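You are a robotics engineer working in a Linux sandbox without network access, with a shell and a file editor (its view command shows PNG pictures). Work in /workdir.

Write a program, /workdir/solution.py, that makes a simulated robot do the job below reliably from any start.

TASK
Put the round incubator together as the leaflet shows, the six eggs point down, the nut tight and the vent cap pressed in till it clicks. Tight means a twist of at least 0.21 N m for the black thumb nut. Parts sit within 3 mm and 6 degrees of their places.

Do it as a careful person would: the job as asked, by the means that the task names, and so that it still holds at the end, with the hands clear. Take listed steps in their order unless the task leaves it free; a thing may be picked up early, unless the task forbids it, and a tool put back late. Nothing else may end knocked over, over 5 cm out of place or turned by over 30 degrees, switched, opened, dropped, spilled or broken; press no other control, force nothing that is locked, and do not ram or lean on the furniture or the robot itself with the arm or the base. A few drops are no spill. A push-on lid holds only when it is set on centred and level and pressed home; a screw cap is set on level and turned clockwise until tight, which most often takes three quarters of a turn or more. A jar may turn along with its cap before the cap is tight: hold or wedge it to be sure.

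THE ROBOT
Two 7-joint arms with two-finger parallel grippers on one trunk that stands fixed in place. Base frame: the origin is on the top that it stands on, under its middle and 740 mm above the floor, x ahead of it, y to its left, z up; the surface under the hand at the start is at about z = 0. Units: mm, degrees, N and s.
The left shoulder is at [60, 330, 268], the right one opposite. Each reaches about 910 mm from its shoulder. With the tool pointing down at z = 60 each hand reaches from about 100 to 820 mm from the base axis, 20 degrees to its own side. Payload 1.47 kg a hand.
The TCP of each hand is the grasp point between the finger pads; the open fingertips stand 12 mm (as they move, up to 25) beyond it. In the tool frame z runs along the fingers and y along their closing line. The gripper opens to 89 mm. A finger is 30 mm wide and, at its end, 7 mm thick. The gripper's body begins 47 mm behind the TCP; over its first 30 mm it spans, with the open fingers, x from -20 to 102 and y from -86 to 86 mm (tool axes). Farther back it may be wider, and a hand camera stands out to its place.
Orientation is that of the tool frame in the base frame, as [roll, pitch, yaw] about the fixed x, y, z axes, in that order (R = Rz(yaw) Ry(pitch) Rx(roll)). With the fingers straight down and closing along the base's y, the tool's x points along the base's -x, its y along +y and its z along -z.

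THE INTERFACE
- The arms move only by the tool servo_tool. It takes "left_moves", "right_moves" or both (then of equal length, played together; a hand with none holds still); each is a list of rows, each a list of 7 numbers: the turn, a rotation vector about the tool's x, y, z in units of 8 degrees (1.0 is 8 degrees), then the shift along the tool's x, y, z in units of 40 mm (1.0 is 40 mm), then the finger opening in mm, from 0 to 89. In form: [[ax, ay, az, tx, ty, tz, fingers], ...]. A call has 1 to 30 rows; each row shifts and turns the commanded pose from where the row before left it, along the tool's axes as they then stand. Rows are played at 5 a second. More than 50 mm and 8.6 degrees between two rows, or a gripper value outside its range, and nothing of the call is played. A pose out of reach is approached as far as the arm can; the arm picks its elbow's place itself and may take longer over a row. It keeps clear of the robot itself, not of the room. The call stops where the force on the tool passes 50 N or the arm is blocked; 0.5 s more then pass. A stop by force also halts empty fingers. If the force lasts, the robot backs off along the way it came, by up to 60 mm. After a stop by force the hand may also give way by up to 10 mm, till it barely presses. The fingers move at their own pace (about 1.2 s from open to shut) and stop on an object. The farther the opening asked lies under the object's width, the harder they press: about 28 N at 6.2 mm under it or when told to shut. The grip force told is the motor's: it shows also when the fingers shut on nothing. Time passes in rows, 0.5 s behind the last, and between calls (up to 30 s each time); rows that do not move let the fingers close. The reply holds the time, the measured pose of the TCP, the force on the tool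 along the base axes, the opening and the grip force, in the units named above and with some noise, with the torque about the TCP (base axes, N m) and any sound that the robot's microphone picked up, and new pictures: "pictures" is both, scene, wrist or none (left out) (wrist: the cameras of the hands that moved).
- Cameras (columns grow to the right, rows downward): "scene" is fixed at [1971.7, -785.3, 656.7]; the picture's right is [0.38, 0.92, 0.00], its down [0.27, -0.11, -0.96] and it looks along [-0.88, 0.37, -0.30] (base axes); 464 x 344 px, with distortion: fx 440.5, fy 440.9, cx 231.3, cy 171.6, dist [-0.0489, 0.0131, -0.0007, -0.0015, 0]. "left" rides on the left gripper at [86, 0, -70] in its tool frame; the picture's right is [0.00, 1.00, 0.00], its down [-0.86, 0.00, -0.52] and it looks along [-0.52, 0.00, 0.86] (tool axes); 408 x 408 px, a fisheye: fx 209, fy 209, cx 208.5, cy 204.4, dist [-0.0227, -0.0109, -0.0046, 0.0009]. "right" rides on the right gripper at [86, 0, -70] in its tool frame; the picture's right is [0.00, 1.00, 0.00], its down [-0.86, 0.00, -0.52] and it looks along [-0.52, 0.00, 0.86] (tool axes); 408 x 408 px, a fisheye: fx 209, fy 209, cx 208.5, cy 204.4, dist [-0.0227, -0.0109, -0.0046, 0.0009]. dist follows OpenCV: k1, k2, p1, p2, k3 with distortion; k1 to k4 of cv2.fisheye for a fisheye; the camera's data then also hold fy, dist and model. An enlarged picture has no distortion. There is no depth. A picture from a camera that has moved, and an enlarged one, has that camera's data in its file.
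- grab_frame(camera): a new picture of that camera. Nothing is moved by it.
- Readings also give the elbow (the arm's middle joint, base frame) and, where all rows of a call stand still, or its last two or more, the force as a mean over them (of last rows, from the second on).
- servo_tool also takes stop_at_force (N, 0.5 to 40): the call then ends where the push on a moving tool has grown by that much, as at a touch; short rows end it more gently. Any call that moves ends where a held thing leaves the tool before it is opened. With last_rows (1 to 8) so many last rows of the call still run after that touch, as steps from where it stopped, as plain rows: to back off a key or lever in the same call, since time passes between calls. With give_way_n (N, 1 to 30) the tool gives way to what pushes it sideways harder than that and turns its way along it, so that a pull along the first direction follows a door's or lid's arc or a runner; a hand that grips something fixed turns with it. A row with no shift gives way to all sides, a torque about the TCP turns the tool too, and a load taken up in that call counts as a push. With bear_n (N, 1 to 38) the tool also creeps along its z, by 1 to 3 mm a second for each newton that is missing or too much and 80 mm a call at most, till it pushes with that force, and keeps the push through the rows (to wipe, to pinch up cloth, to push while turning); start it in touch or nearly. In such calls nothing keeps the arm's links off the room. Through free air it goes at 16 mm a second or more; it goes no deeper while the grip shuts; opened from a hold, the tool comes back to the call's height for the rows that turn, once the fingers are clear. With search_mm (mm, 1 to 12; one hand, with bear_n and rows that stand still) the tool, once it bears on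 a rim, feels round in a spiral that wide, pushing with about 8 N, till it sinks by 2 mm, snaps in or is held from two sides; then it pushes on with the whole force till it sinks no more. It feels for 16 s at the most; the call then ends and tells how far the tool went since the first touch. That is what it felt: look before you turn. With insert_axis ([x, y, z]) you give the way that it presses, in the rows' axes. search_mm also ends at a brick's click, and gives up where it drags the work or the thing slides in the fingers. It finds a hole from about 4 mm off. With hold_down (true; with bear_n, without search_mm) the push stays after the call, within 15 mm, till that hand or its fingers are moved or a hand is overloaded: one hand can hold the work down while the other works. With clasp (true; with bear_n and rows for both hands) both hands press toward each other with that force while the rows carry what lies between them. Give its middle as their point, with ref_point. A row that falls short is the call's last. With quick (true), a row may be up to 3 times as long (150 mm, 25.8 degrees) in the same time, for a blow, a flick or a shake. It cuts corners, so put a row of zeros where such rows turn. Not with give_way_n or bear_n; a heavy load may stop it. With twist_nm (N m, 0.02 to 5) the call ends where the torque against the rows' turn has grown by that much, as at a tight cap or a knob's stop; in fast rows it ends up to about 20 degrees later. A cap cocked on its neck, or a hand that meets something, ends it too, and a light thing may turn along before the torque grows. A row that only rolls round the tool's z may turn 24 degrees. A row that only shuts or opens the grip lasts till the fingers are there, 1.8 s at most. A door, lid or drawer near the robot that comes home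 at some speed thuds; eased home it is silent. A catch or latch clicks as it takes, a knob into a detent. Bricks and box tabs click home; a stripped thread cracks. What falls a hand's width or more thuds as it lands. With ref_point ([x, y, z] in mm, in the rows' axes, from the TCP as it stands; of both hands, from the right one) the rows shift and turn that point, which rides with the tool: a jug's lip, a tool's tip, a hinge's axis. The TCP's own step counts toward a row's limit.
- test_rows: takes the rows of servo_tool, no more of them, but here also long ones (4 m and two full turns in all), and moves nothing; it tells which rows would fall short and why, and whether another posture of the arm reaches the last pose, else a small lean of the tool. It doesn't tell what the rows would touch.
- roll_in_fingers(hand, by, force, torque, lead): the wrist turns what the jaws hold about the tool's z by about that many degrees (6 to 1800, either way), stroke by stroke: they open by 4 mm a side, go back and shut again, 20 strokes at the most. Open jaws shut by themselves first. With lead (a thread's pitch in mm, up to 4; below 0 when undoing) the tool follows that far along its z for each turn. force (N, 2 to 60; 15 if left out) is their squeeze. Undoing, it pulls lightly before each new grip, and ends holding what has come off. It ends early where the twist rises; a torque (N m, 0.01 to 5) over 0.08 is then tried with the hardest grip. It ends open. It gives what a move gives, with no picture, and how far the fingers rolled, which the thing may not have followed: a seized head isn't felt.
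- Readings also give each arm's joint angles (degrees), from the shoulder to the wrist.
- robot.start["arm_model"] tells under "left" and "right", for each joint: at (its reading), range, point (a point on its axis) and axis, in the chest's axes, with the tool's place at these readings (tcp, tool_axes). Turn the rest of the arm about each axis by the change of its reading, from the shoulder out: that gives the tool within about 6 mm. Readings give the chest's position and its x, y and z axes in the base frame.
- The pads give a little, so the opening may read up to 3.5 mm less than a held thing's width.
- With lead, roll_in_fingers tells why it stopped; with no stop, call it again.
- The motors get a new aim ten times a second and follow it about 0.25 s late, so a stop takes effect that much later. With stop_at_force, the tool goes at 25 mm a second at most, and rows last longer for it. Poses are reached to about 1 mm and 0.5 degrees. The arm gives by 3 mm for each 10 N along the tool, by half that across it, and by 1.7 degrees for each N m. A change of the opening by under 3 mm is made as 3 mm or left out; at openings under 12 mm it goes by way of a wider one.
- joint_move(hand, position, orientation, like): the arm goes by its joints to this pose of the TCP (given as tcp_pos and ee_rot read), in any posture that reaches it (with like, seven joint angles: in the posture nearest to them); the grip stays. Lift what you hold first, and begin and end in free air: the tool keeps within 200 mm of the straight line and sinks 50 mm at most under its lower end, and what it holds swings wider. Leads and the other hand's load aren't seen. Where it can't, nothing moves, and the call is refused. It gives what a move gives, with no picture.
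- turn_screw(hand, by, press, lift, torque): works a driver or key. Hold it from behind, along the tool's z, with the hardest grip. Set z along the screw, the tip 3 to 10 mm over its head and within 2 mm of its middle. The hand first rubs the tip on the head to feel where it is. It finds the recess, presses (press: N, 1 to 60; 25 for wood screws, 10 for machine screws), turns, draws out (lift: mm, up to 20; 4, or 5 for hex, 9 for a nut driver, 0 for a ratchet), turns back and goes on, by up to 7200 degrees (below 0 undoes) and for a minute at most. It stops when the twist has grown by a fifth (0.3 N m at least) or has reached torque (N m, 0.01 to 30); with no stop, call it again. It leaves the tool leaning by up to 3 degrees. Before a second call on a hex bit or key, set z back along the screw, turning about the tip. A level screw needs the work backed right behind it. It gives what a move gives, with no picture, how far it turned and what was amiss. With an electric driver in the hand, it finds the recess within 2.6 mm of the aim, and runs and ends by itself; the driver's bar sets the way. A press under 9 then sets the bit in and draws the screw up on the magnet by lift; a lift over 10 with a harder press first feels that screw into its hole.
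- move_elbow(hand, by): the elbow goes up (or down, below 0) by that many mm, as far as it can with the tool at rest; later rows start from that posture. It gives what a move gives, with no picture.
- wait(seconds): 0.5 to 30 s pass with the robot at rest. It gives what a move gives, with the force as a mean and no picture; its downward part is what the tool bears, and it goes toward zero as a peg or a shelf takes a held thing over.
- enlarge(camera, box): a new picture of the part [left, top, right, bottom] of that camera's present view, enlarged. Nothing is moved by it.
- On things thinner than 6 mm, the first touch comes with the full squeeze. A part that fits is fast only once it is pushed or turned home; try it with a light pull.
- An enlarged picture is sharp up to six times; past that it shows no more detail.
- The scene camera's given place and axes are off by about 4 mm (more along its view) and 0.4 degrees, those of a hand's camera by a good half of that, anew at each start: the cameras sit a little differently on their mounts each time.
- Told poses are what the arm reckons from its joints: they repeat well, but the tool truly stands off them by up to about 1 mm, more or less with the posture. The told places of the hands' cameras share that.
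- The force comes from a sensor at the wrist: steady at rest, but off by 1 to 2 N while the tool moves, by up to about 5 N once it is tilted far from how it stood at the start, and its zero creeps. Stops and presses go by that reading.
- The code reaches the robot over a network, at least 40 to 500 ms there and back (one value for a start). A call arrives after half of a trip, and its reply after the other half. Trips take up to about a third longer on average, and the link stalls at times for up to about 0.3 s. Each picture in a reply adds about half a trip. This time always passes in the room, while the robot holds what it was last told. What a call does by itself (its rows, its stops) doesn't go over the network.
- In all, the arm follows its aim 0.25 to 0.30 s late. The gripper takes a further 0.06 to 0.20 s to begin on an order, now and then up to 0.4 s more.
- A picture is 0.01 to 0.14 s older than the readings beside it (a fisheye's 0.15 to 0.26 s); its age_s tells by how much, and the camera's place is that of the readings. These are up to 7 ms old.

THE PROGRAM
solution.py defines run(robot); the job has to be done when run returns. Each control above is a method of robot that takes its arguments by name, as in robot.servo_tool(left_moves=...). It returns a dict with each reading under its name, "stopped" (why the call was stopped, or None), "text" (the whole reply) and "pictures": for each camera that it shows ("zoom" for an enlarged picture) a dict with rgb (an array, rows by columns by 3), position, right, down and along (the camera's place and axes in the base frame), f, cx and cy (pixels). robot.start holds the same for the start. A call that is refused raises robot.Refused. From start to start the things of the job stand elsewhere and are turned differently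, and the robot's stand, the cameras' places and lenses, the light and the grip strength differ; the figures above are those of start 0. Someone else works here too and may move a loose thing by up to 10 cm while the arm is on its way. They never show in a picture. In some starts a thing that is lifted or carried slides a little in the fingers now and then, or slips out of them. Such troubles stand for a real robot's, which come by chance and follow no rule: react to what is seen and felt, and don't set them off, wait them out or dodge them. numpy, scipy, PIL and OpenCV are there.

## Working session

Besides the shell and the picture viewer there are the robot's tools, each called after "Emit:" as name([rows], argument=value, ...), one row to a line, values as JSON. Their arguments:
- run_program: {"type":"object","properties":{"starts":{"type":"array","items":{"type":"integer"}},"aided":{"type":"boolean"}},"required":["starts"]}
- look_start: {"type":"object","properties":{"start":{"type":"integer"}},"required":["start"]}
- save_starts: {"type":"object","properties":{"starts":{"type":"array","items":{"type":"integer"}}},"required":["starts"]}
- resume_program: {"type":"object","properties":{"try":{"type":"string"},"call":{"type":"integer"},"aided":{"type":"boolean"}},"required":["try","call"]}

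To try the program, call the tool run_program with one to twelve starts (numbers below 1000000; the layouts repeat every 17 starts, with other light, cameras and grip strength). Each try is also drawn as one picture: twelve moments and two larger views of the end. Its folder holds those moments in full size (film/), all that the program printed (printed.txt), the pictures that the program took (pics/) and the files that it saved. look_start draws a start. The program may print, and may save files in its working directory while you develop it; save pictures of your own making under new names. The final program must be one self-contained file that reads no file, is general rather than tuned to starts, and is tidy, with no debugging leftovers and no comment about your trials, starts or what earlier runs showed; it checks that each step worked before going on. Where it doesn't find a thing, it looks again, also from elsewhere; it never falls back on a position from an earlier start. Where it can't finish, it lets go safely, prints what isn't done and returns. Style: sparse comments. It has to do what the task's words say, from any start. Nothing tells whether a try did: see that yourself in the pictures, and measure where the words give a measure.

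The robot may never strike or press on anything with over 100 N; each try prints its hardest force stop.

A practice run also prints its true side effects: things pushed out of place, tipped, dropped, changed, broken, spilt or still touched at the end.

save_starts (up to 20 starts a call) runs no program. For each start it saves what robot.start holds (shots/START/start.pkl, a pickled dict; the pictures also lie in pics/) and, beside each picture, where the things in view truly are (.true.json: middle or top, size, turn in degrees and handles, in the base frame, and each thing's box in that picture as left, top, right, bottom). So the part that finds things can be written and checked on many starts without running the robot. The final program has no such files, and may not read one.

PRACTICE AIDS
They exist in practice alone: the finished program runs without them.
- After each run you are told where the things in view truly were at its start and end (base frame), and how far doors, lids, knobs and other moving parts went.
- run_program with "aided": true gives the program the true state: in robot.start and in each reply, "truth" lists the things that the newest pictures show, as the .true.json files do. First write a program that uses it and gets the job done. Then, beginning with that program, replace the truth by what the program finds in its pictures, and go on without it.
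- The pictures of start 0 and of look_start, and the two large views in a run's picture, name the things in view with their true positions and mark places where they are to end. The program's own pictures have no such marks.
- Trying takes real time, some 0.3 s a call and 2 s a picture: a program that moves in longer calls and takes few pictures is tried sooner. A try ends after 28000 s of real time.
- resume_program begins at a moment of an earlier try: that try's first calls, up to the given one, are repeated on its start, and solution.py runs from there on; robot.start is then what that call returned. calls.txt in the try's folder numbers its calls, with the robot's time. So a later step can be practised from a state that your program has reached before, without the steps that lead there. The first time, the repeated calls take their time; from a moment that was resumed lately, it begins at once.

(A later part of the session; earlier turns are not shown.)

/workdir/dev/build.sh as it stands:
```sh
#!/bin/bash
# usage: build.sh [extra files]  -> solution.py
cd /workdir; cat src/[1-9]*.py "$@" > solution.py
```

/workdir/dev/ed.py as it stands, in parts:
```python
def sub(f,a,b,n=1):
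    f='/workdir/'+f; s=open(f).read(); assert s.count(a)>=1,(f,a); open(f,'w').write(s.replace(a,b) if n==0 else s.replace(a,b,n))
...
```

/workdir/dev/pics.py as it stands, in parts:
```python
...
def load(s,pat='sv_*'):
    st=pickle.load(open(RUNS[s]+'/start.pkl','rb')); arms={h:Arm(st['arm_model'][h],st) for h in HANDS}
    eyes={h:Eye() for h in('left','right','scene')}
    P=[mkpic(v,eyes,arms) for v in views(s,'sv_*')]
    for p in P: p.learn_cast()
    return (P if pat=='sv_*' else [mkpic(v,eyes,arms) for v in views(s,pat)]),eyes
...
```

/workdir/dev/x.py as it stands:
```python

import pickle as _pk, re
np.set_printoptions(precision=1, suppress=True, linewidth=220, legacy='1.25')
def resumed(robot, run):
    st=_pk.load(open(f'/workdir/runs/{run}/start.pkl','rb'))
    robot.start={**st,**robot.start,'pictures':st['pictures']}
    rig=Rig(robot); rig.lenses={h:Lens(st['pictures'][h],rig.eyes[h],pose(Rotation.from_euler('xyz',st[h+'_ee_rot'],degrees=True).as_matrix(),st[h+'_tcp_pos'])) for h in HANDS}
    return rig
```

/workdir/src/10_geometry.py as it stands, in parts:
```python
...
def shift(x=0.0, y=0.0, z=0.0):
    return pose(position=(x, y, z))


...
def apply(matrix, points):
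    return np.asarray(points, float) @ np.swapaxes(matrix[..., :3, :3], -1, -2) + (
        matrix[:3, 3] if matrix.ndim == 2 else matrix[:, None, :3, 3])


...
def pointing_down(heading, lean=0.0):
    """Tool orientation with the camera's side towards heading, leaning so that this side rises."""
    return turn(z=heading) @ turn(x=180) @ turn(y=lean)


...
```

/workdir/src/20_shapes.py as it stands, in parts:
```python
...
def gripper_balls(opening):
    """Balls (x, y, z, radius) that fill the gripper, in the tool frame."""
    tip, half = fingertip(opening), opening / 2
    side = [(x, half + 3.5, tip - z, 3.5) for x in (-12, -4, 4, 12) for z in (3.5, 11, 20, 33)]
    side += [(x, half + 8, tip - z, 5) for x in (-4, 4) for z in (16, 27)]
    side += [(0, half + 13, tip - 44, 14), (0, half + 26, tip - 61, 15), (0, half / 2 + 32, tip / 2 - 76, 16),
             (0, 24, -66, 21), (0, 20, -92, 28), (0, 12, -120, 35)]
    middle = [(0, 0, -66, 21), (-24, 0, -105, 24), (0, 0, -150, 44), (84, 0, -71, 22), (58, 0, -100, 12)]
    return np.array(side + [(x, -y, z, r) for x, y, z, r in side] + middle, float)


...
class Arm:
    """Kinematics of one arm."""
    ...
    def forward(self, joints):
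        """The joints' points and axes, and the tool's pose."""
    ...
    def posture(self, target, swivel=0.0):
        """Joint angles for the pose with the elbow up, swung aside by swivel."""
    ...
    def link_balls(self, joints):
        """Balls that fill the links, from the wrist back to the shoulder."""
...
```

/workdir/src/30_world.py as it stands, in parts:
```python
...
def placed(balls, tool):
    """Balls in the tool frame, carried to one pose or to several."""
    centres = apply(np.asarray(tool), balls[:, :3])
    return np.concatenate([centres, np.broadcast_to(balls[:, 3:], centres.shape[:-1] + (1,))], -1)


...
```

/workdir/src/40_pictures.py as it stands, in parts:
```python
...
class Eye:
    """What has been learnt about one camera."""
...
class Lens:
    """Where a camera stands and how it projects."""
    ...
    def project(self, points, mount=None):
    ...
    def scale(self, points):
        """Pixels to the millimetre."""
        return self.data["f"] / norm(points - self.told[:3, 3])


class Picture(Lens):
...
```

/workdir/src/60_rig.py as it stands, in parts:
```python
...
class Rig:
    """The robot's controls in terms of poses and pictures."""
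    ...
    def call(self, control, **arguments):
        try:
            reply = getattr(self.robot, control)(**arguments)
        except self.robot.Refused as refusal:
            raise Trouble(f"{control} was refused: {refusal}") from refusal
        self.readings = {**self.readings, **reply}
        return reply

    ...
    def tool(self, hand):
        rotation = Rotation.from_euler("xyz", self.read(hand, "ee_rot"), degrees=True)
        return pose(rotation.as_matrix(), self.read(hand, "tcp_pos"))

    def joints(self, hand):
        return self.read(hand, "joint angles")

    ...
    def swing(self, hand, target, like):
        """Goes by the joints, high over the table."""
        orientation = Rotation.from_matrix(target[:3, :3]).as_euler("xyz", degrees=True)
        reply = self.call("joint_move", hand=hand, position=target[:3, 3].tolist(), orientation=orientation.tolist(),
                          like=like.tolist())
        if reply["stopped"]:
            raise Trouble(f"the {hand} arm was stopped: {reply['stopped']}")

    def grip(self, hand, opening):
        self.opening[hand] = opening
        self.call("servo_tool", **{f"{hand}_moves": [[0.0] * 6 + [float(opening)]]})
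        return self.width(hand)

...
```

Emit:
resume_program(try="031_start13", call=121)

```text
start 13: the program ran to its end; ended at 208 s after 1 calls; force stops 0; side effects: ri wheel is still touched; picture: runs/034_start13/film.png
truly, at the start (base frame, mm): round incubator base middle [488.0, 37.0, 46.0], turned -178.0 degrees; water pot middle [590.0, -132.0, 13.0], turned 56.0 degrees; water pot middle [725.0, 252.0, 13.0], turned 106.0 degrees; water pot middle [864.0, -9.0, 13.0], turned 85.0 degrees; egg carousel middle [730.0, 61.0, 17.0], turned -172.0 degrees; hatching egg middle [589.0, 260.0, 27.0], turned 60.0 degrees; hatching egg middle [258.0, 73.0, 31.0], turned -178.0 degrees; hatching egg middle [110.0, 105.0, 27.0], turned 54.0 degrees; hatching egg middle [304.0, 232.0, 27.0], turned 57.0 degrees; hatching egg middle [432.0, 262.0, 27.0], turned 56.0 degrees; hatching egg middle [274.0, 321.0, 27.0], turned 1.0 degrees; clear dome middle [257.0, -82.0, 48.0], turned 176.0 degrees; black thumb nut middle [745.0, -102.0, 9.0], turned 85.0 degrees; vent cap middle [859.0, 219.0, 13.0], turned -20.0 degrees; leaflet middle [505.0, -313.0, 133.0], turned 179.0 degrees; hatching egg holder middle [257.0, 106.0, 13.0], turned -178.0 degrees
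truly, at the end (base frame, mm): round incubator base middle [488.0, 37.0, 46.0], turned -178.0 degrees; water pot middle [445.0, 2.0, 27.0], turned 74.0 degrees; water pot middle [535.0, 5.0, 27.0], turned 78.0 degrees; water pot middle [864.0, -9.0, 13.0], turned 85.0 degrees; egg carousel middle [731.0, 60.0, 17.0], turned -172.0 degrees; hatching egg middle [589.0, 260.0, 27.0], turned 60.0 degrees; hatching egg middle [258.0, 73.0, 31.0], turned -178.0 degrees; hatching egg middle [110.0, 105.0, 27.0], turned 54.0 degrees; hatching egg middle [304.0, 232.0, 27.0], turned 57.0 degrees; hatching egg middle [432.0, 262.0, 27.0], turned 56.0 degrees; hatching egg middle [274.0, 321.0, 27.0], turned 1.0 degrees; clear dome middle [257.0, -82.0, 48.0], turned 176.0 degrees; black thumb nut middle [745.0, -102.0, 9.0], turned 85.0 degrees; vent cap middle [859.0, 219.0, 13.0], turned -20.0 degrees; leaflet middle [505.0, -313.0, 133.0], turned 179.0 degrees
[ -24.    0. -105.   24.] 14.06485366821289 [730.  61.   0.  15.   0.  34.   0.]
[  0.  24. -66.  21.] 18.649105072021484 [765.7  15.3  20.   25.7  20.   26.    0. ]
[  0. -24. -66.  21.] 20.21045684814453 [787.4  69.1  20.   25.7  20.   26.    0. ]
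[  0.   0. -66.  21.] 21.371498107910156 [765.7  15.3  20.   25.7  20.   26.    0. ]
[  0.   47.  -65.6  16. ] 24.186908721923828 [765.7  15.3  20.   25.7  20.   26.    0. ]
```

View /workdir/runs/034_start13/sc.png

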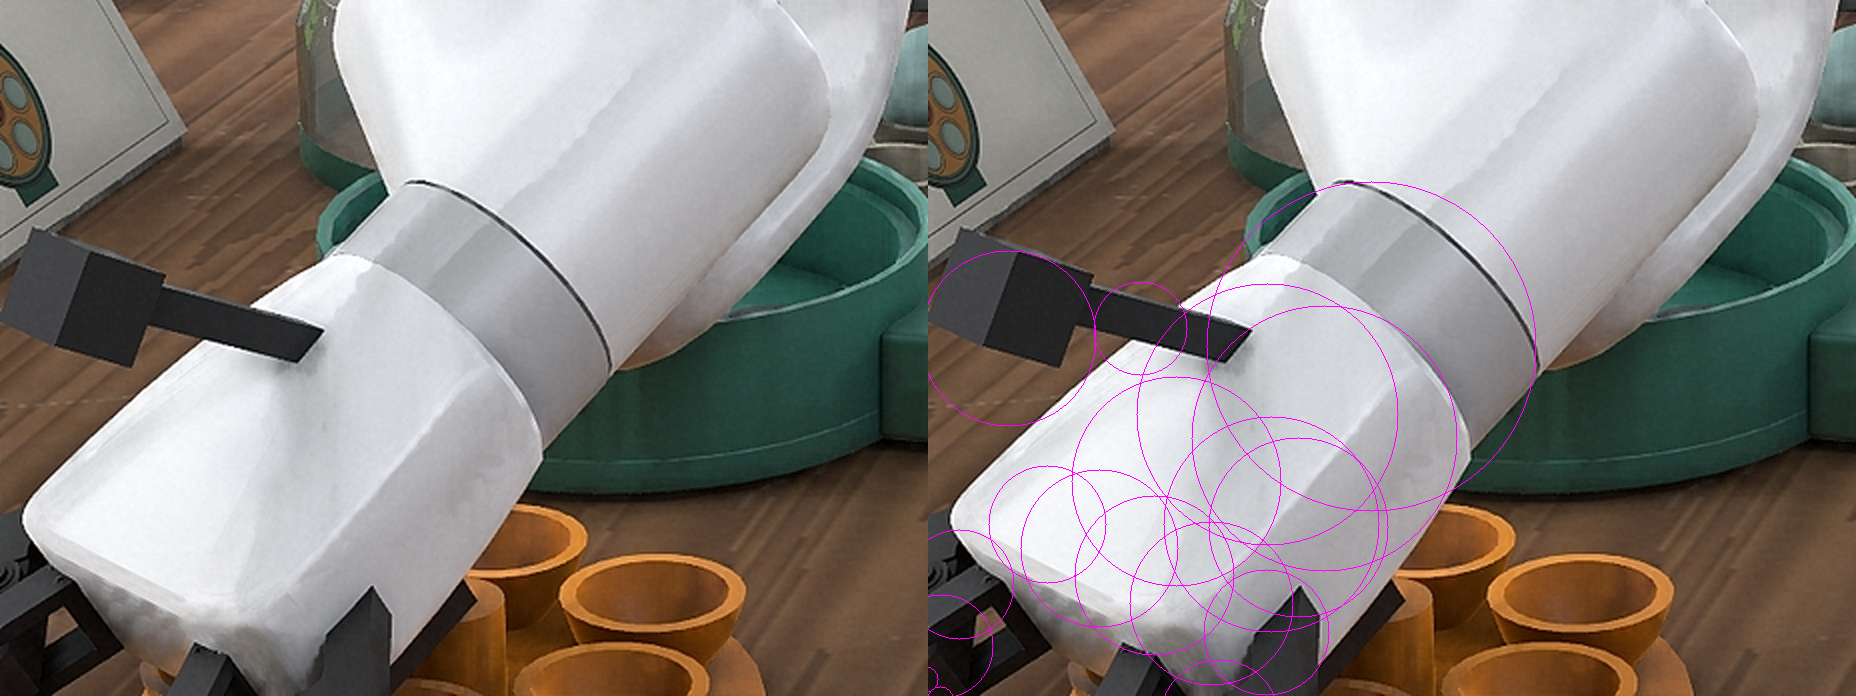

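```bash
cd /workdir && cat > dev/e15.py <<'EOF'
def run(robot):
    rig=Rig(robot); h='right'; ims=[]
    rig.grip(h,60)
    for heading,lean in ((71,0),(161,0),(116,0),(71,45)):
        T=shift(700,-345,420)@pointing_down(heading,lean)
        rig.swing(h,T,rig.arms[h].posture(T) if rig.arms[h].posture(T) is not None else rig.joints(h)); rig.call('wait',seconds=0.5); T=rig.tool(h)
        L=Lens(robot.start['pictures']['scene'],Eye(),np.eye(4)); u=L.project(apply(T,(0,0,-120)))
        r=robot.enlarge(camera='scene',box=[int(u[0]-55),int(u[1]-55),int(u[0]+55),int(u[1]+55)]); p=Picture(r['pictures']['zoom'],Eye(),np.eye(4))
        _pk.dump((r['pictures']['zoom'],T,rig.joints(h)),open(f'g{len(ims)}.pkl','wb'))
        im=cv2.resize(p.data['rgb'][...,::-1],None,fx=2,fy=2,interpolation=cv2.INTER_CUBIC)
        for b in np.vstack([placed(gripper_balls(60),T),rig.arms[h].link_balls(rig.joints(h))[:5]]):
            u=p.project(b[:3])*2; cv2.circle(im,tuple(u.astype(int)),int(2*b[3]*p.scale(b[:3])),(255,0,255),1)
        ims.append(im)
    cv2.imwrite('sc.png',np.vstack([np.hstack(ims[:2]),np.hstack(ims[2:])]))
EOF
dev/build.sh dev/x.py dev/e15.py
```

```text
(no output)
```

Emit:
run_program(starts=[8], aided=true)

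```text
start 8: the program crashed; ended at 2 s after 2 calls; force stops 0; side effects: none; picture: runs/035_start8/film.png
truly, at the start (base frame, mm): round incubator base middle [410.0, 20.0, 46.0], turned 86.0 degrees; water pot middle [12.0, -164.0, 13.0], turned 162.0 degrees; water pot middle [231.0, -306.0, 13.0], turned -97.0 degrees; water pot middle [322.0, -151.0, 13.0], turned 56.0 degrees; egg carousel middle [165.0, -74.0, 17.0], turned -2.0 degrees; hatching egg middle [476.0, -328.0, 27.0], turned 84.0 degrees; hatching egg middle [592.0, -292.0, 27.0], turned -116.0 degrees; hatching egg middle [702.0, -244.0, 27.0], turned -74.0 degrees; hatching egg middle [465.0, -152.0, 27.0], turned 20.0 degrees; hatching egg middle [392.0, -158.0, 27.0], turned -15.0 degrees; hatching egg middle [829.0, -134.0, 27.0], turned -122.0 degrees; clear dome middle [662.0, 84.0, 48.0], turned -4.0 degrees; black thumb nut middle [69.0, 196.0, 9.0], turned -127.0 degrees; vent cap middle [43.0, -236.0, 13.0], turned 63.0 degrees; leaflet middle [452.0, 305.0, 133.0], turned -1.0 degrees; hatching egg holder middle [655.0, -100.0, 13.0], turned 0.0 degrees
truly, at the end (base frame, mm): round incubator base middle [410.0, 20.0, 46.0], turned 86.0 degrees; water pot middle [12.0, -164.0, 13.0], turned 162.0 degrees; water pot middle [231.0, -306.0, 13.0], turned -97.0 degrees; water pot middle [322.0, -151.0, 13.0], turned 56.0 degrees; egg carousel middle [165.0, -74.0, 17.0], turned -2.0 degrees; hatching egg middle [476.0, -328.0, 27.0], turned 84.0 degrees; hatching egg middle [592.0, -292.0, 27.0], turned -116.0 degrees; hatching egg middle [702.0, -244.0, 27.0], turned -74.0 degrees; hatching egg middle [465.0, -152.0, 27.0], turned 20.0 degrees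; hatching egg middle [392.0, -158.0, 27.0], turned -15.0 degrees; hatching egg middle [829.0, -134.0, 27.0], turned -122.0 degrees; clear dome middle [662.0, 84.0, 48.0], turned -4.0 degrees; black thumb nut middle [69.0, 196.0, 9.0], turned -127.0 degrees; vent cap middle [43.0, -236.0, 13.0], turned 63.0 degrees; leaflet middle [452.0, 305.0, 133.0], turned -1.0 degrees; hatching egg holder middle [655.0, -100.0, 13.0], turned 0.0 degrees
Traceback (most recent call last):
  File "solution.py", line 935, in call
    reply = getattr(self.robot, control)(**arguments)
Refused: it found no way there; nothing moved

The above exception was the direct cause of the following exception:

Traceback (most recent call last):
  File "solution.py", line 1863, in run
    rig.swing(h,T,rig.arms[h].posture(T) if rig.arms[h].posture(T) is not None else rig.joints(h)); rig.call('wait',seconds=0.5); T=rig.tool(h)
    ~~~~~~~~~^^^^^^^^^^^^^^^^^^^^^^^^^^^^^^^^^^^^^^^^^^^^^^^^^^^^^^^^^^^^^^^^^^^^^^^^^^^^^^^^^^^^^
  File "solution.py", line 993, in swing
    reply = self.call("joint_move", hand=hand, position=target[:3, 3].tolist(), orientation=orientation.tolist(),
  File "solution.py", line 937, in call
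    raise Trouble(f"{control} was refused: {refusal}") from refusal
<run_path>.Trouble: joint_move was refused: it found no way there; nothing moved
```

```bash
cd /workdir && sed -i 's/shift(700,-345,420)/shift(620,-330,300)/' dev/e15.py && dev/build.sh dev/x.py dev/e15.py
```

```text
(no output)
```

Emit:
run_program(starts=[8], aided=true)

```text
start 8: the program crashed; ended at 6 s after 4 calls; force stops 0; side effects: none; picture: runs/036_start8/film.png
truly, at the start (base frame, mm): round incubator base middle [410.0, 20.0, 46.0], turned 86.0 degrees; water pot middle [12.0, -164.0, 13.0], turned 162.0 degrees; water pot middle [231.0, -306.0, 13.0], turned -97.0 degrees; water pot middle [322.0, -151.0, 13.0], turned 56.0 degrees; egg carousel middle [165.0, -74.0, 17.0], turned -2.0 degrees; hatching egg middle [476.0, -328.0, 27.0], turned 84.0 degrees; hatching egg middle [592.0, -292.0, 27.0], turned -116.0 degrees; hatching egg middle [702.0, -244.0, 27.0], turned -74.0 degrees; hatching egg middle [465.0, -152.0, 27.0], turned 20.0 degrees; hatching egg middle [392.0, -158.0, 27.0], turned -15.0 degrees; hatching egg middle [829.0, -134.0, 27.0], turned -122.0 degrees; clear dome middle [662.0, 84.0, 48.0], turned -4.0 degrees; black thumb nut middle [69.0, 196.0, 9.0], turned -127.0 degrees; vent cap middle [43.0, -236.0, 13.0], turned 63.0 degrees; leaflet middle [452.0, 305.0, 133.0], turned -1.0 degrees; hatching egg holder middle [655.0, -100.0, 13.0], turned 0.0 degrees
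truly, at the end (base frame, mm): round incubator base middle [410.0, 20.0, 46.0], turned 86.0 degrees; water pot middle [12.0, -164.0, 13.0], turned 162.0 degrees; water pot middle [231.0, -306.0, 13.0], turned -97.0 degrees; water pot middle [322.0, -151.0, 13.0], turned 56.0 degrees; egg carousel middle [165.0, -74.0, 17.0], turned -2.0 degrees; hatching egg middle [476.0, -328.0, 27.0], turned 84.0 degrees; hatching egg middle [592.0, -292.0, 27.0], turned -116.0 degrees; hatching egg middle [702.0, -244.0, 27.0], turned -74.0 degrees; hatching egg middle [465.0, -152.0, 27.0], turned 20.0 degrees; hatching egg middle [392.0, -158.0, 27.0], turned -15.0 degrees; hatching egg middle [829.0, -134.0, 27.0], turned -122.0 degrees; clear dome middle [662.0, 84.0, 48.0], turned -4.0 degrees; black thumb nut middle [69.0, 196.0, 9.0], turned -127.0 degrees; vent cap middle [43.0, -236.0, 13.0], turned 63.0 degrees; leaflet middle [452.0, 305.0, 133.0], turned -1.0 degrees; hatching egg holder middle [655.0, -100.0, 13.0], turned 0.0 degrees
Traceback (most recent call last):
  File "solution.py", line 1865, in run
    r=robot.enlarge(camera='scene',box=[int(u[0]-55),int(u[1]-55),int(u[0]+55),int(u[1]+55)]); p=Picture(r['pictures']['zoom'],Eye(),np.eye(4))
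Refused: -22 is not a number from 0 to 344
```

View /workdir/runs/036_start8/sc.png

```text
The path /workdir/runs/036_start8/sc.png does not exist. Please provide a valid path.
```

```bash
cd /workdir && sed -i 's/shift(620,-330,300)/shift(620,-330,150)/; s/; u=L.project(apply(T,(0,0,-120)))/; u=np.clip(L.project(apply(T,(0,0,-120))),56,280)/' dev/e15.py && dev/build.sh dev/x.py dev/e15.py
```

```text
(no output)
```

Emit:
run_program(starts=[8], aided=true)

```text
start 8: the program ran to its end; ended at 18 s after 13 calls; force stops 0; side effects: none; picture: runs/037_start8/film.png
truly, at the start (base frame, mm): round incubator base middle [410.0, 20.0, 46.0], turned 86.0 degrees; water pot middle [12.0, -164.0, 13.0], turned 162.0 degrees; water pot middle [231.0, -306.0, 13.0], turned -97.0 degrees; water pot middle [322.0, -151.0, 13.0], turned 56.0 degrees; egg carousel middle [165.0, -74.0, 17.0], turned -2.0 degrees; hatching egg middle [476.0, -328.0, 27.0], turned 84.0 degrees; hatching egg middle [592.0, -292.0, 27.0], turned -116.0 degrees; hatching egg middle [702.0, -244.0, 27.0], turned -74.0 degrees; hatching egg middle [465.0, -152.0, 27.0], turned 20.0 degrees; hatching egg middle [392.0, -158.0, 27.0], turned -15.0 degrees; hatching egg middle [829.0, -134.0, 27.0], turned -122.0 degrees; clear dome middle [662.0, 84.0, 48.0], turned -4.0 degrees; black thumb nut middle [69.0, 196.0, 9.0], turned -127.0 degrees; vent cap middle [43.0, -236.0, 13.0], turned 63.0 degrees; leaflet middle [452.0, 305.0, 133.0], turned -1.0 degrees; hatching egg holder middle [655.0, -100.0, 13.0], turned 0.0 degrees
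truly, at the end (base frame, mm): round incubator base middle [410.0, 20.0, 46.0], turned 86.0 degrees; water pot middle [231.0, -306.0, 13.0], turned -97.0 degrees; water pot middle [322.0, -151.0, 13.0], turned 56.0 degrees; egg carousel middle [165.0, -74.0, 17.0], turned -2.0 degrees; hatching egg middle [476.0, -328.0, 27.0], turned 84.0 degrees; hatching egg middle [592.0, -292.0, 27.0], turned -116.0 degrees; hatching egg middle [702.0, -244.0, 27.0], turned -74.0 degrees; hatching egg middle [465.0, -152.0, 27.0], turned 20.0 degrees; hatching egg middle [392.0, -158.0, 27.0], turned -15.0 degrees; hatching egg middle [829.0, -134.0, 27.0], turned -122.0 degrees; clear dome middle [662.0, 84.0, 48.0], turned -4.0 degrees; black thumb nut middle [69.0, 196.0, 9.0], turned -127.0 degrees; vent cap middle [43.0, -236.0, 13.0], turned 63.0 degrees; hatching egg holder middle [655.0, -100.0, 13.0], turned 0.0 degrees; leaflet middle [452.0, 305.0, 133.0], turned -1.0 degrees
```

View /workdir/runs/037_start8/sc.png

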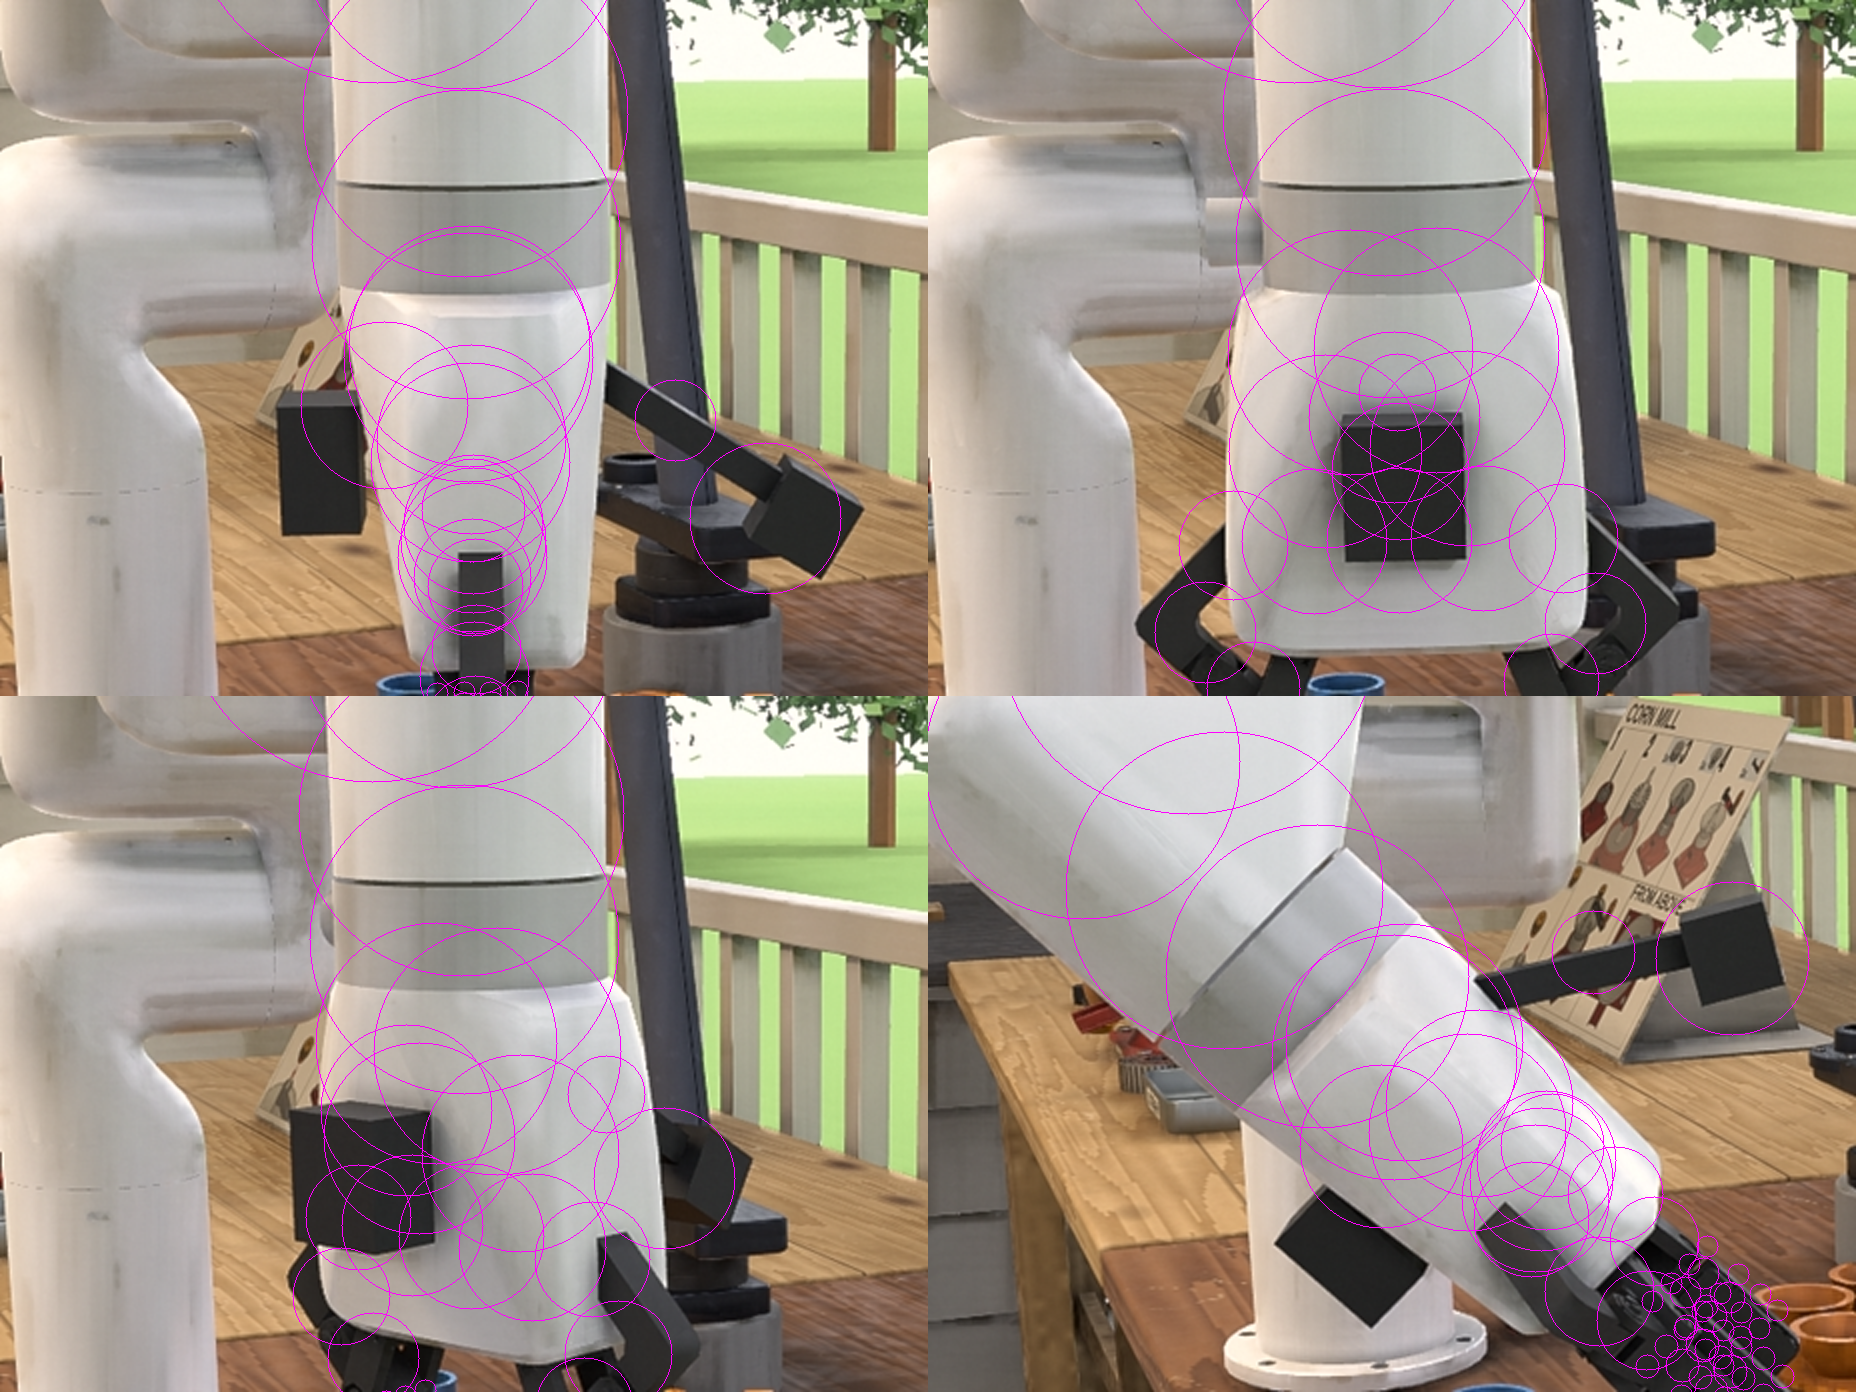

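```bash
cd /workdir/dev && cat ed.py && python - <<'EOF'
from ed import *
sub('30_world.py','''             (0, 24, -66, 21), (0, 20, -92, 28), (0, 12, -120, 35)]
    middle = [(0, 0, -66, 21), (-24, 0, -105, 24), (0, 0, -150, 44), (84, 0, -71, 22), (58, 0, -100, 12)]
''','''             (4, 26, -72, 26), (3, 24, -98, 32), (0, 14, -124, 38)]
    side += [(x, y, -53, 8) for x in (-13, 22) for y in (14, 42)] + [(-50, 12, z, 7) for z in (-76, -103)]
    middle = [(-40, 0, -90, 17), (0, 0, -150, 44), (88, 0, -72, 22), (58, 0, -100, 12)]
''')
EOF
cd /workdir && cat > dev/e15.py <<'EOF'
def run(robot):
    rig=Rig(robot); h='right'; ims=[]
    for pos,heading,lean in (((620,-330,150),71,0),((800,-250,110),15,53),((700,-200,120),70,50),((700,-400,120),-60,50),((350,-450,120),-70,0),((200,-330,150),180,40)):
        T=shift(*pos)@pointing_down(heading,lean); q=rig.arms[h].posture(T)
        try: rig.swing(h,T,q)
        except Exception as e: print(e); continue
        rig.call('wait',seconds=0.5); T=rig.tool(h)
        r=robot.enlarge(camera='scene',box=[40,0,290,200]); p=Picture(r['pictures']['zoom'],Eye(),np.eye(4))
        _pk.dump((r['pictures']['zoom'],T,rig.joints(h)),open(f'g{len(ims)}.pkl','wb'))
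        im=cv2.resize(p.data['rgb'][...,::-1],None,fx=1.4,fy=1.4,interpolation=cv2.INTER_CUBIC)
        for b in rig.arms[h].link_balls(rig.joints(h)):
            u=p.project(b[:3])*1.4; cv2.circle(im,tuple(u.astype(int)),int(1.4*b[3]*p.scale(b[:3])),(255,0,255),1)
        ims.append(im)
    while len(ims)<6: ims.append(ims[0]*0)
    cv2.imwrite('sc.png',np.vstack([np.hstack(ims[:3]),np.hstack(ims[3:])]))
EOF
dev/build.sh dev/x.py dev/e15.py
```

```text
def sub(f,a,b,n=1):
    f='/workdir/'+f; s=open(f).read(); assert s.count(a)>=1,(f,a); open(f,'w').write(s.replace(a,b) if n==0 else s.replace(a,b,n))
def cut(f,a,b,new):
    f='/workdir/'+f; s=open(f).read(); i=s.index(a); j=s.index(b,i) if b else len(s); open(f,'w').write(s[:i]+new+s[j:])Traceback (most recent call last):
  File "<stdin>", line 2, in <module>
  File "/workdir/dev/ed.py", line 2, in sub
    f='/workdir/'+f; s=open(f).read(); assert s.count(a)>=1,(f,a); open(f,'w').write(s.replace(a,b) if n==0 else s.replace(a,b,n))
                       ~~~~^^^
FileNotFoundError: [Errno 2] No such file or directory: '/workdir/30_world.py'
```

Emit:
run_program(starts=[8], aided=true)

```text
start 8: the program ran to its end; ended at 25 s after 15 calls; force stops 0; side effects: none; picture: runs/038_start8/film.png
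truly, at the start (base frame, mm): round incubator base middle [410.0, 20.0, 46.0], turned 86.0 degrees; water pot middle [12.0, -164.0, 13.0], turned 162.0 degrees; water pot middle [231.0, -306.0, 13.0], turned -97.0 degrees; water pot middle [322.0, -151.0, 13.0], turned 56.0 degrees; egg carousel middle [165.0, -74.0, 17.0], turned -2.0 degrees; hatching egg middle [476.0, -328.0, 27.0], turned 84.0 degrees; hatching egg middle [592.0, -292.0, 27.0], turned -116.0 degrees; hatching egg middle [702.0, -244.0, 27.0], turned -74.0 degrees; hatching egg middle [465.0, -152.0, 27.0], turned 20.0 degrees; hatching egg middle [392.0, -158.0, 27.0], turned -15.0 degrees; hatching egg middle [829.0, -134.0, 27.0], turned -122.0 degrees; clear dome middle [662.0, 84.0, 48.0], turned -4.0 degrees; black thumb nut middle [69.0, 196.0, 9.0], turned -127.0 degrees; vent cap middle [43.0, -236.0, 13.0], turned 63.0 degrees; leaflet middle [452.0, 305.0, 133.0], turned -1.0 degrees; hatching egg holder middle [655.0, -100.0, 13.0], turned 0.0 degrees
truly, at the end (base frame, mm): round incubator base middle [410.0, 20.0, 46.0], turned 86.0 degrees; water pot middle [12.0, -164.0, 13.0], turned 162.0 degrees; water pot middle [231.0, -306.0, 13.0], turned -97.0 degrees; water pot middle [322.0, -151.0, 13.0], turned 56.0 degrees; egg carousel middle [165.0, -74.0, 17.0], turned -2.0 degrees; hatching egg middle [476.0, -328.0, 27.0], turned 84.0 degrees; hatching egg middle [592.0, -292.0, 27.0], turned -116.0 degrees; hatching egg middle [702.0, -244.0, 27.0], turned -74.0 degrees; hatching egg middle [465.0, -152.0, 27.0], turned 20.0 degrees; hatching egg middle [392.0, -158.0, 27.0], turned -15.0 degrees; hatching egg middle [829.0, -134.0, 27.0], turned -122.0 degrees;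 clear dome middle [662.0, 84.0, 48.0], turned -4.0 degrees; black thumb nut middle [69.0, 196.0, 9.0], turned -127.0 degrees; vent cap middle [43.0, -236.0, 13.0], turned 63.0 degrees; leaflet middle [452.0, 305.0, 133.0], turned -1.0 degrees; hatching egg holder middle [655.0, -100.0, 13.0], turned 0.0 degrees
'NoneType' object has no attribute 'tolist'
```

View /workdir/runs/038_start8/sc.png

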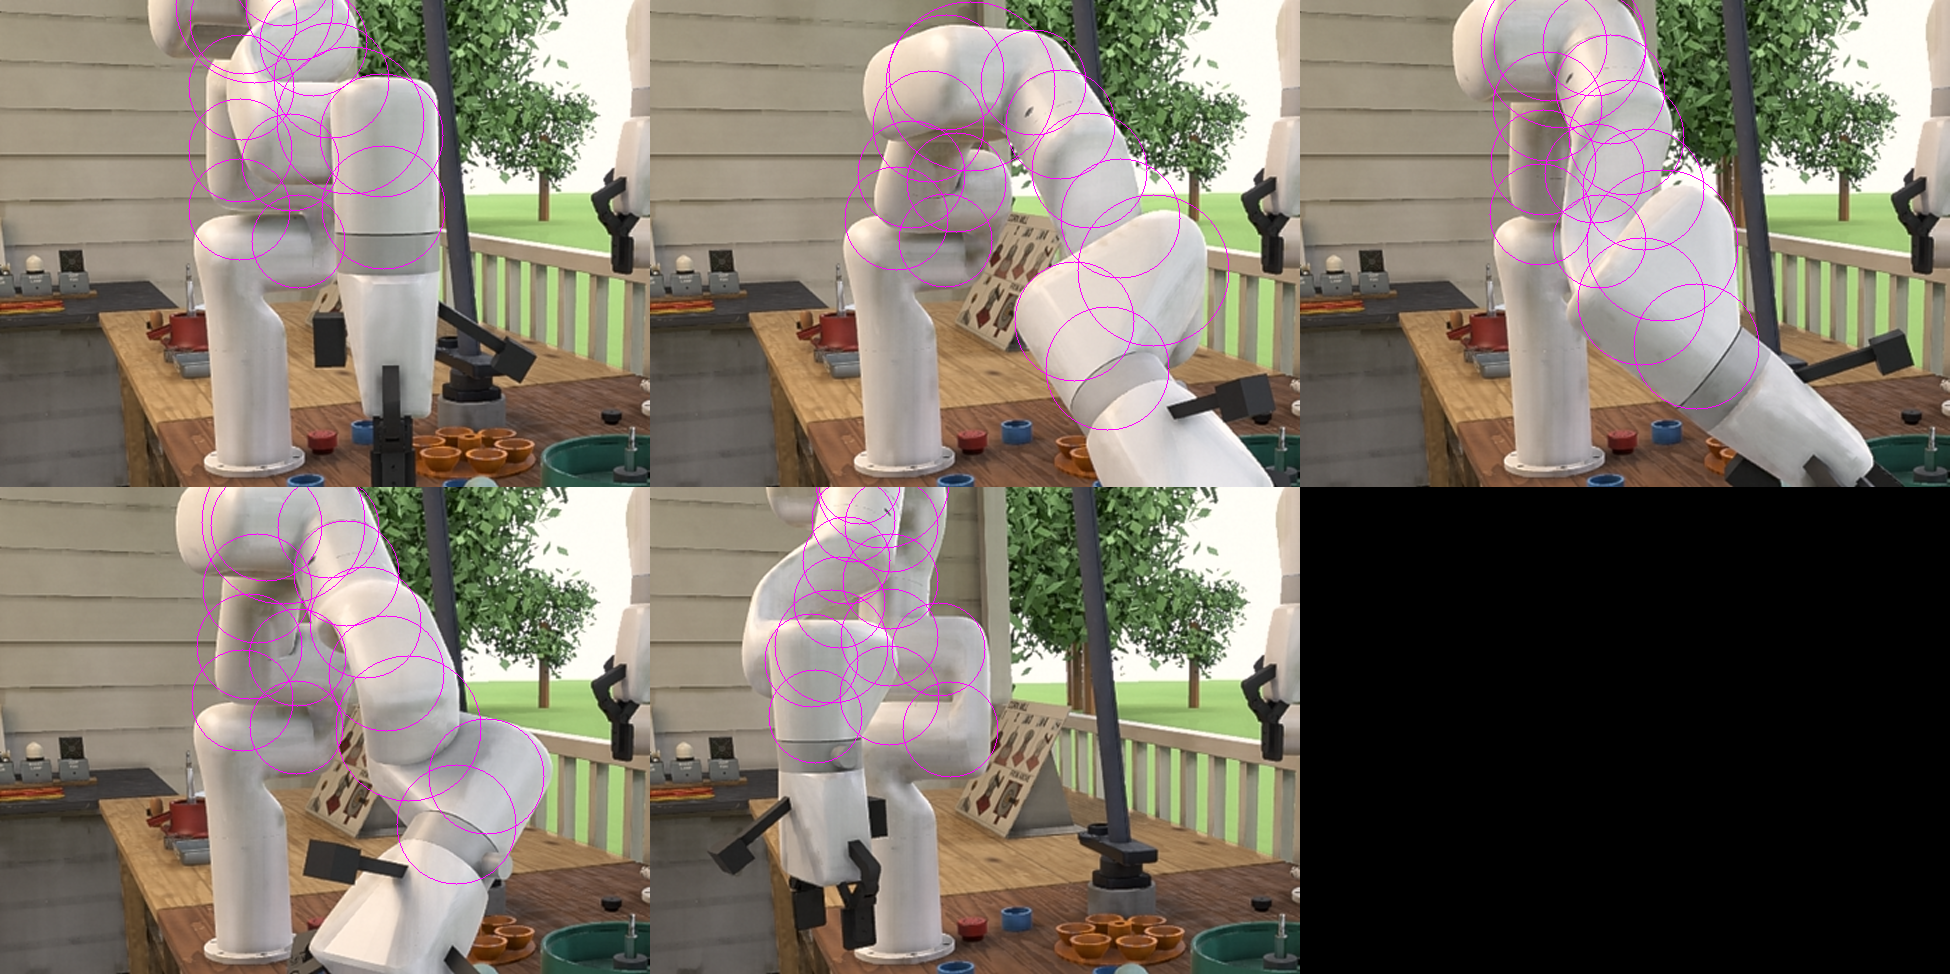

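```bash
cd /workdir/dev && sed -i "s#f='/workdir/'+f#f='/workdir/'+(f if '/' in f else 'src/'+f)#" ed.py && python - <<'EOF'
from ed import *
sub('30_world.py','''             (0, 24, -66, 21), (0, 20, -92, 28), (0, 12, -120, 35)]
    middle = [(0, 0, -66, 21), (-24, 0, -105, 24), (0, 0, -150, 44), (84, 0, -71, 22), (58, 0, -100, 12)]
''','''             (4, 26, -72, 26), (3, 24, -98, 32), (0, 14, -124, 38)]
    side += [(x, y, -53, 8) for x in (-13, 22) for y in (14, 42)] + [(-50, 12, z, 7) for z in (-76, -103)]
    middle = [(-40, 0, -90, 17), (0, 0, -150, 44), (88, 0, -72, 22), (58, 0, -100, 12)]
''')
EOF
cat > g1.py <<'EOF'
from rp import *
st=pickle.load(open('/workdir/runs/031_start8/start.pkl','rb')); arm=Arm(st['arm_model']['right'],st)
print(Arm(st['arm_model']['left'],st).forward(np.zeros(7))[1].round(2), arm.forward(np.zeros(7))[1].round(2), arm.forward(np.zeros(7))[0].round())
ims=[]
for i in range(5):
    d,T,q=pickle.load(open(f'/workdir/runs/038_start8/g{i}.pkl','rb')); p=Picture(d,Eye(),np.eye(4))
    im=cv2.resize(p.data['rgb'][...,::-1],None,fx=1.1,fy=1.1,interpolation=cv2.INTER_CUBIC)
    P,A,_=arm.forward(q); up=A[4]*np.sign(A[4]@(P[3]-P[4]))
    for c,s in (((255,0,0),1),((0,0,255),-1)):
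        for b in [(*(P[4]+s*A[5]*55+up*d),42) for d in (0,60)]+[(*(P[3]+s*A[3]*70),62)]:
            b=np.array(b); u=p.project(b[:3])*1.1; cv2.circle(im,tuple(u.astype(int)),int(1.1*b[3]*p.scale(b[:3])),c,1)
    ims.append(im)
ims.append(ims[0]*0)
cv2.imwrite('/tmp/a.png',np.vstack([np.hstack(ims[:3]),np.hstack(ims[3:])]))
EOF
python g1.py
```

```text
[[ 0.  0. -1.]
 [-0.  1.  0.]
 [-0. -0. -1.]
 [-0.  1. -0.]
 [-0.  0. -1.]
 [-0.  1. -0.]
 [-0.  0. -1.]] [[ 0.  0.  1.]
 [-0.  1.  0.]
 [ 0. -0.  1.]
 [-0.  1.  0.]
 [ 0. -0.  1.]
 [-0.  1.  0.]
 [ 0. -0.  1.]] [[  60. -330.  268.]
 [  60. -330.  268.]
 [  60. -330.  561.]
 [ 113. -330.  561.]
 [  35. -330.  904.]
 [  35. -330.  904.]
 [ -41. -330. 1001.]]Traceback (most recent call last):
  File "<stdin>", line 2, in <module>
  File "/workdir/dev/ed.py", line 2, in sub
    f='/workdir/'+(f if '/' in f else 'src/'+f); s=open(f).read(); assert s.count(a)>=1,(f,a); open(f,'w').write(s.replace(a,b) if n==0 else s.replace(a,b,n))
                                                                          ^^^^^^^^^^^^^
AssertionError: ('/workdir/src/30_world.py', '             (0, 24, -66, 21), (0, 20, -92, 28), (0, 12, -120, 35)]\n    middle = [(0, 0, -66, 21), (-24, 0, -105, 24), (0, 0, -150, 44), (84, 0, -71, 22), (58, 0, -100, 12)]\n')
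```

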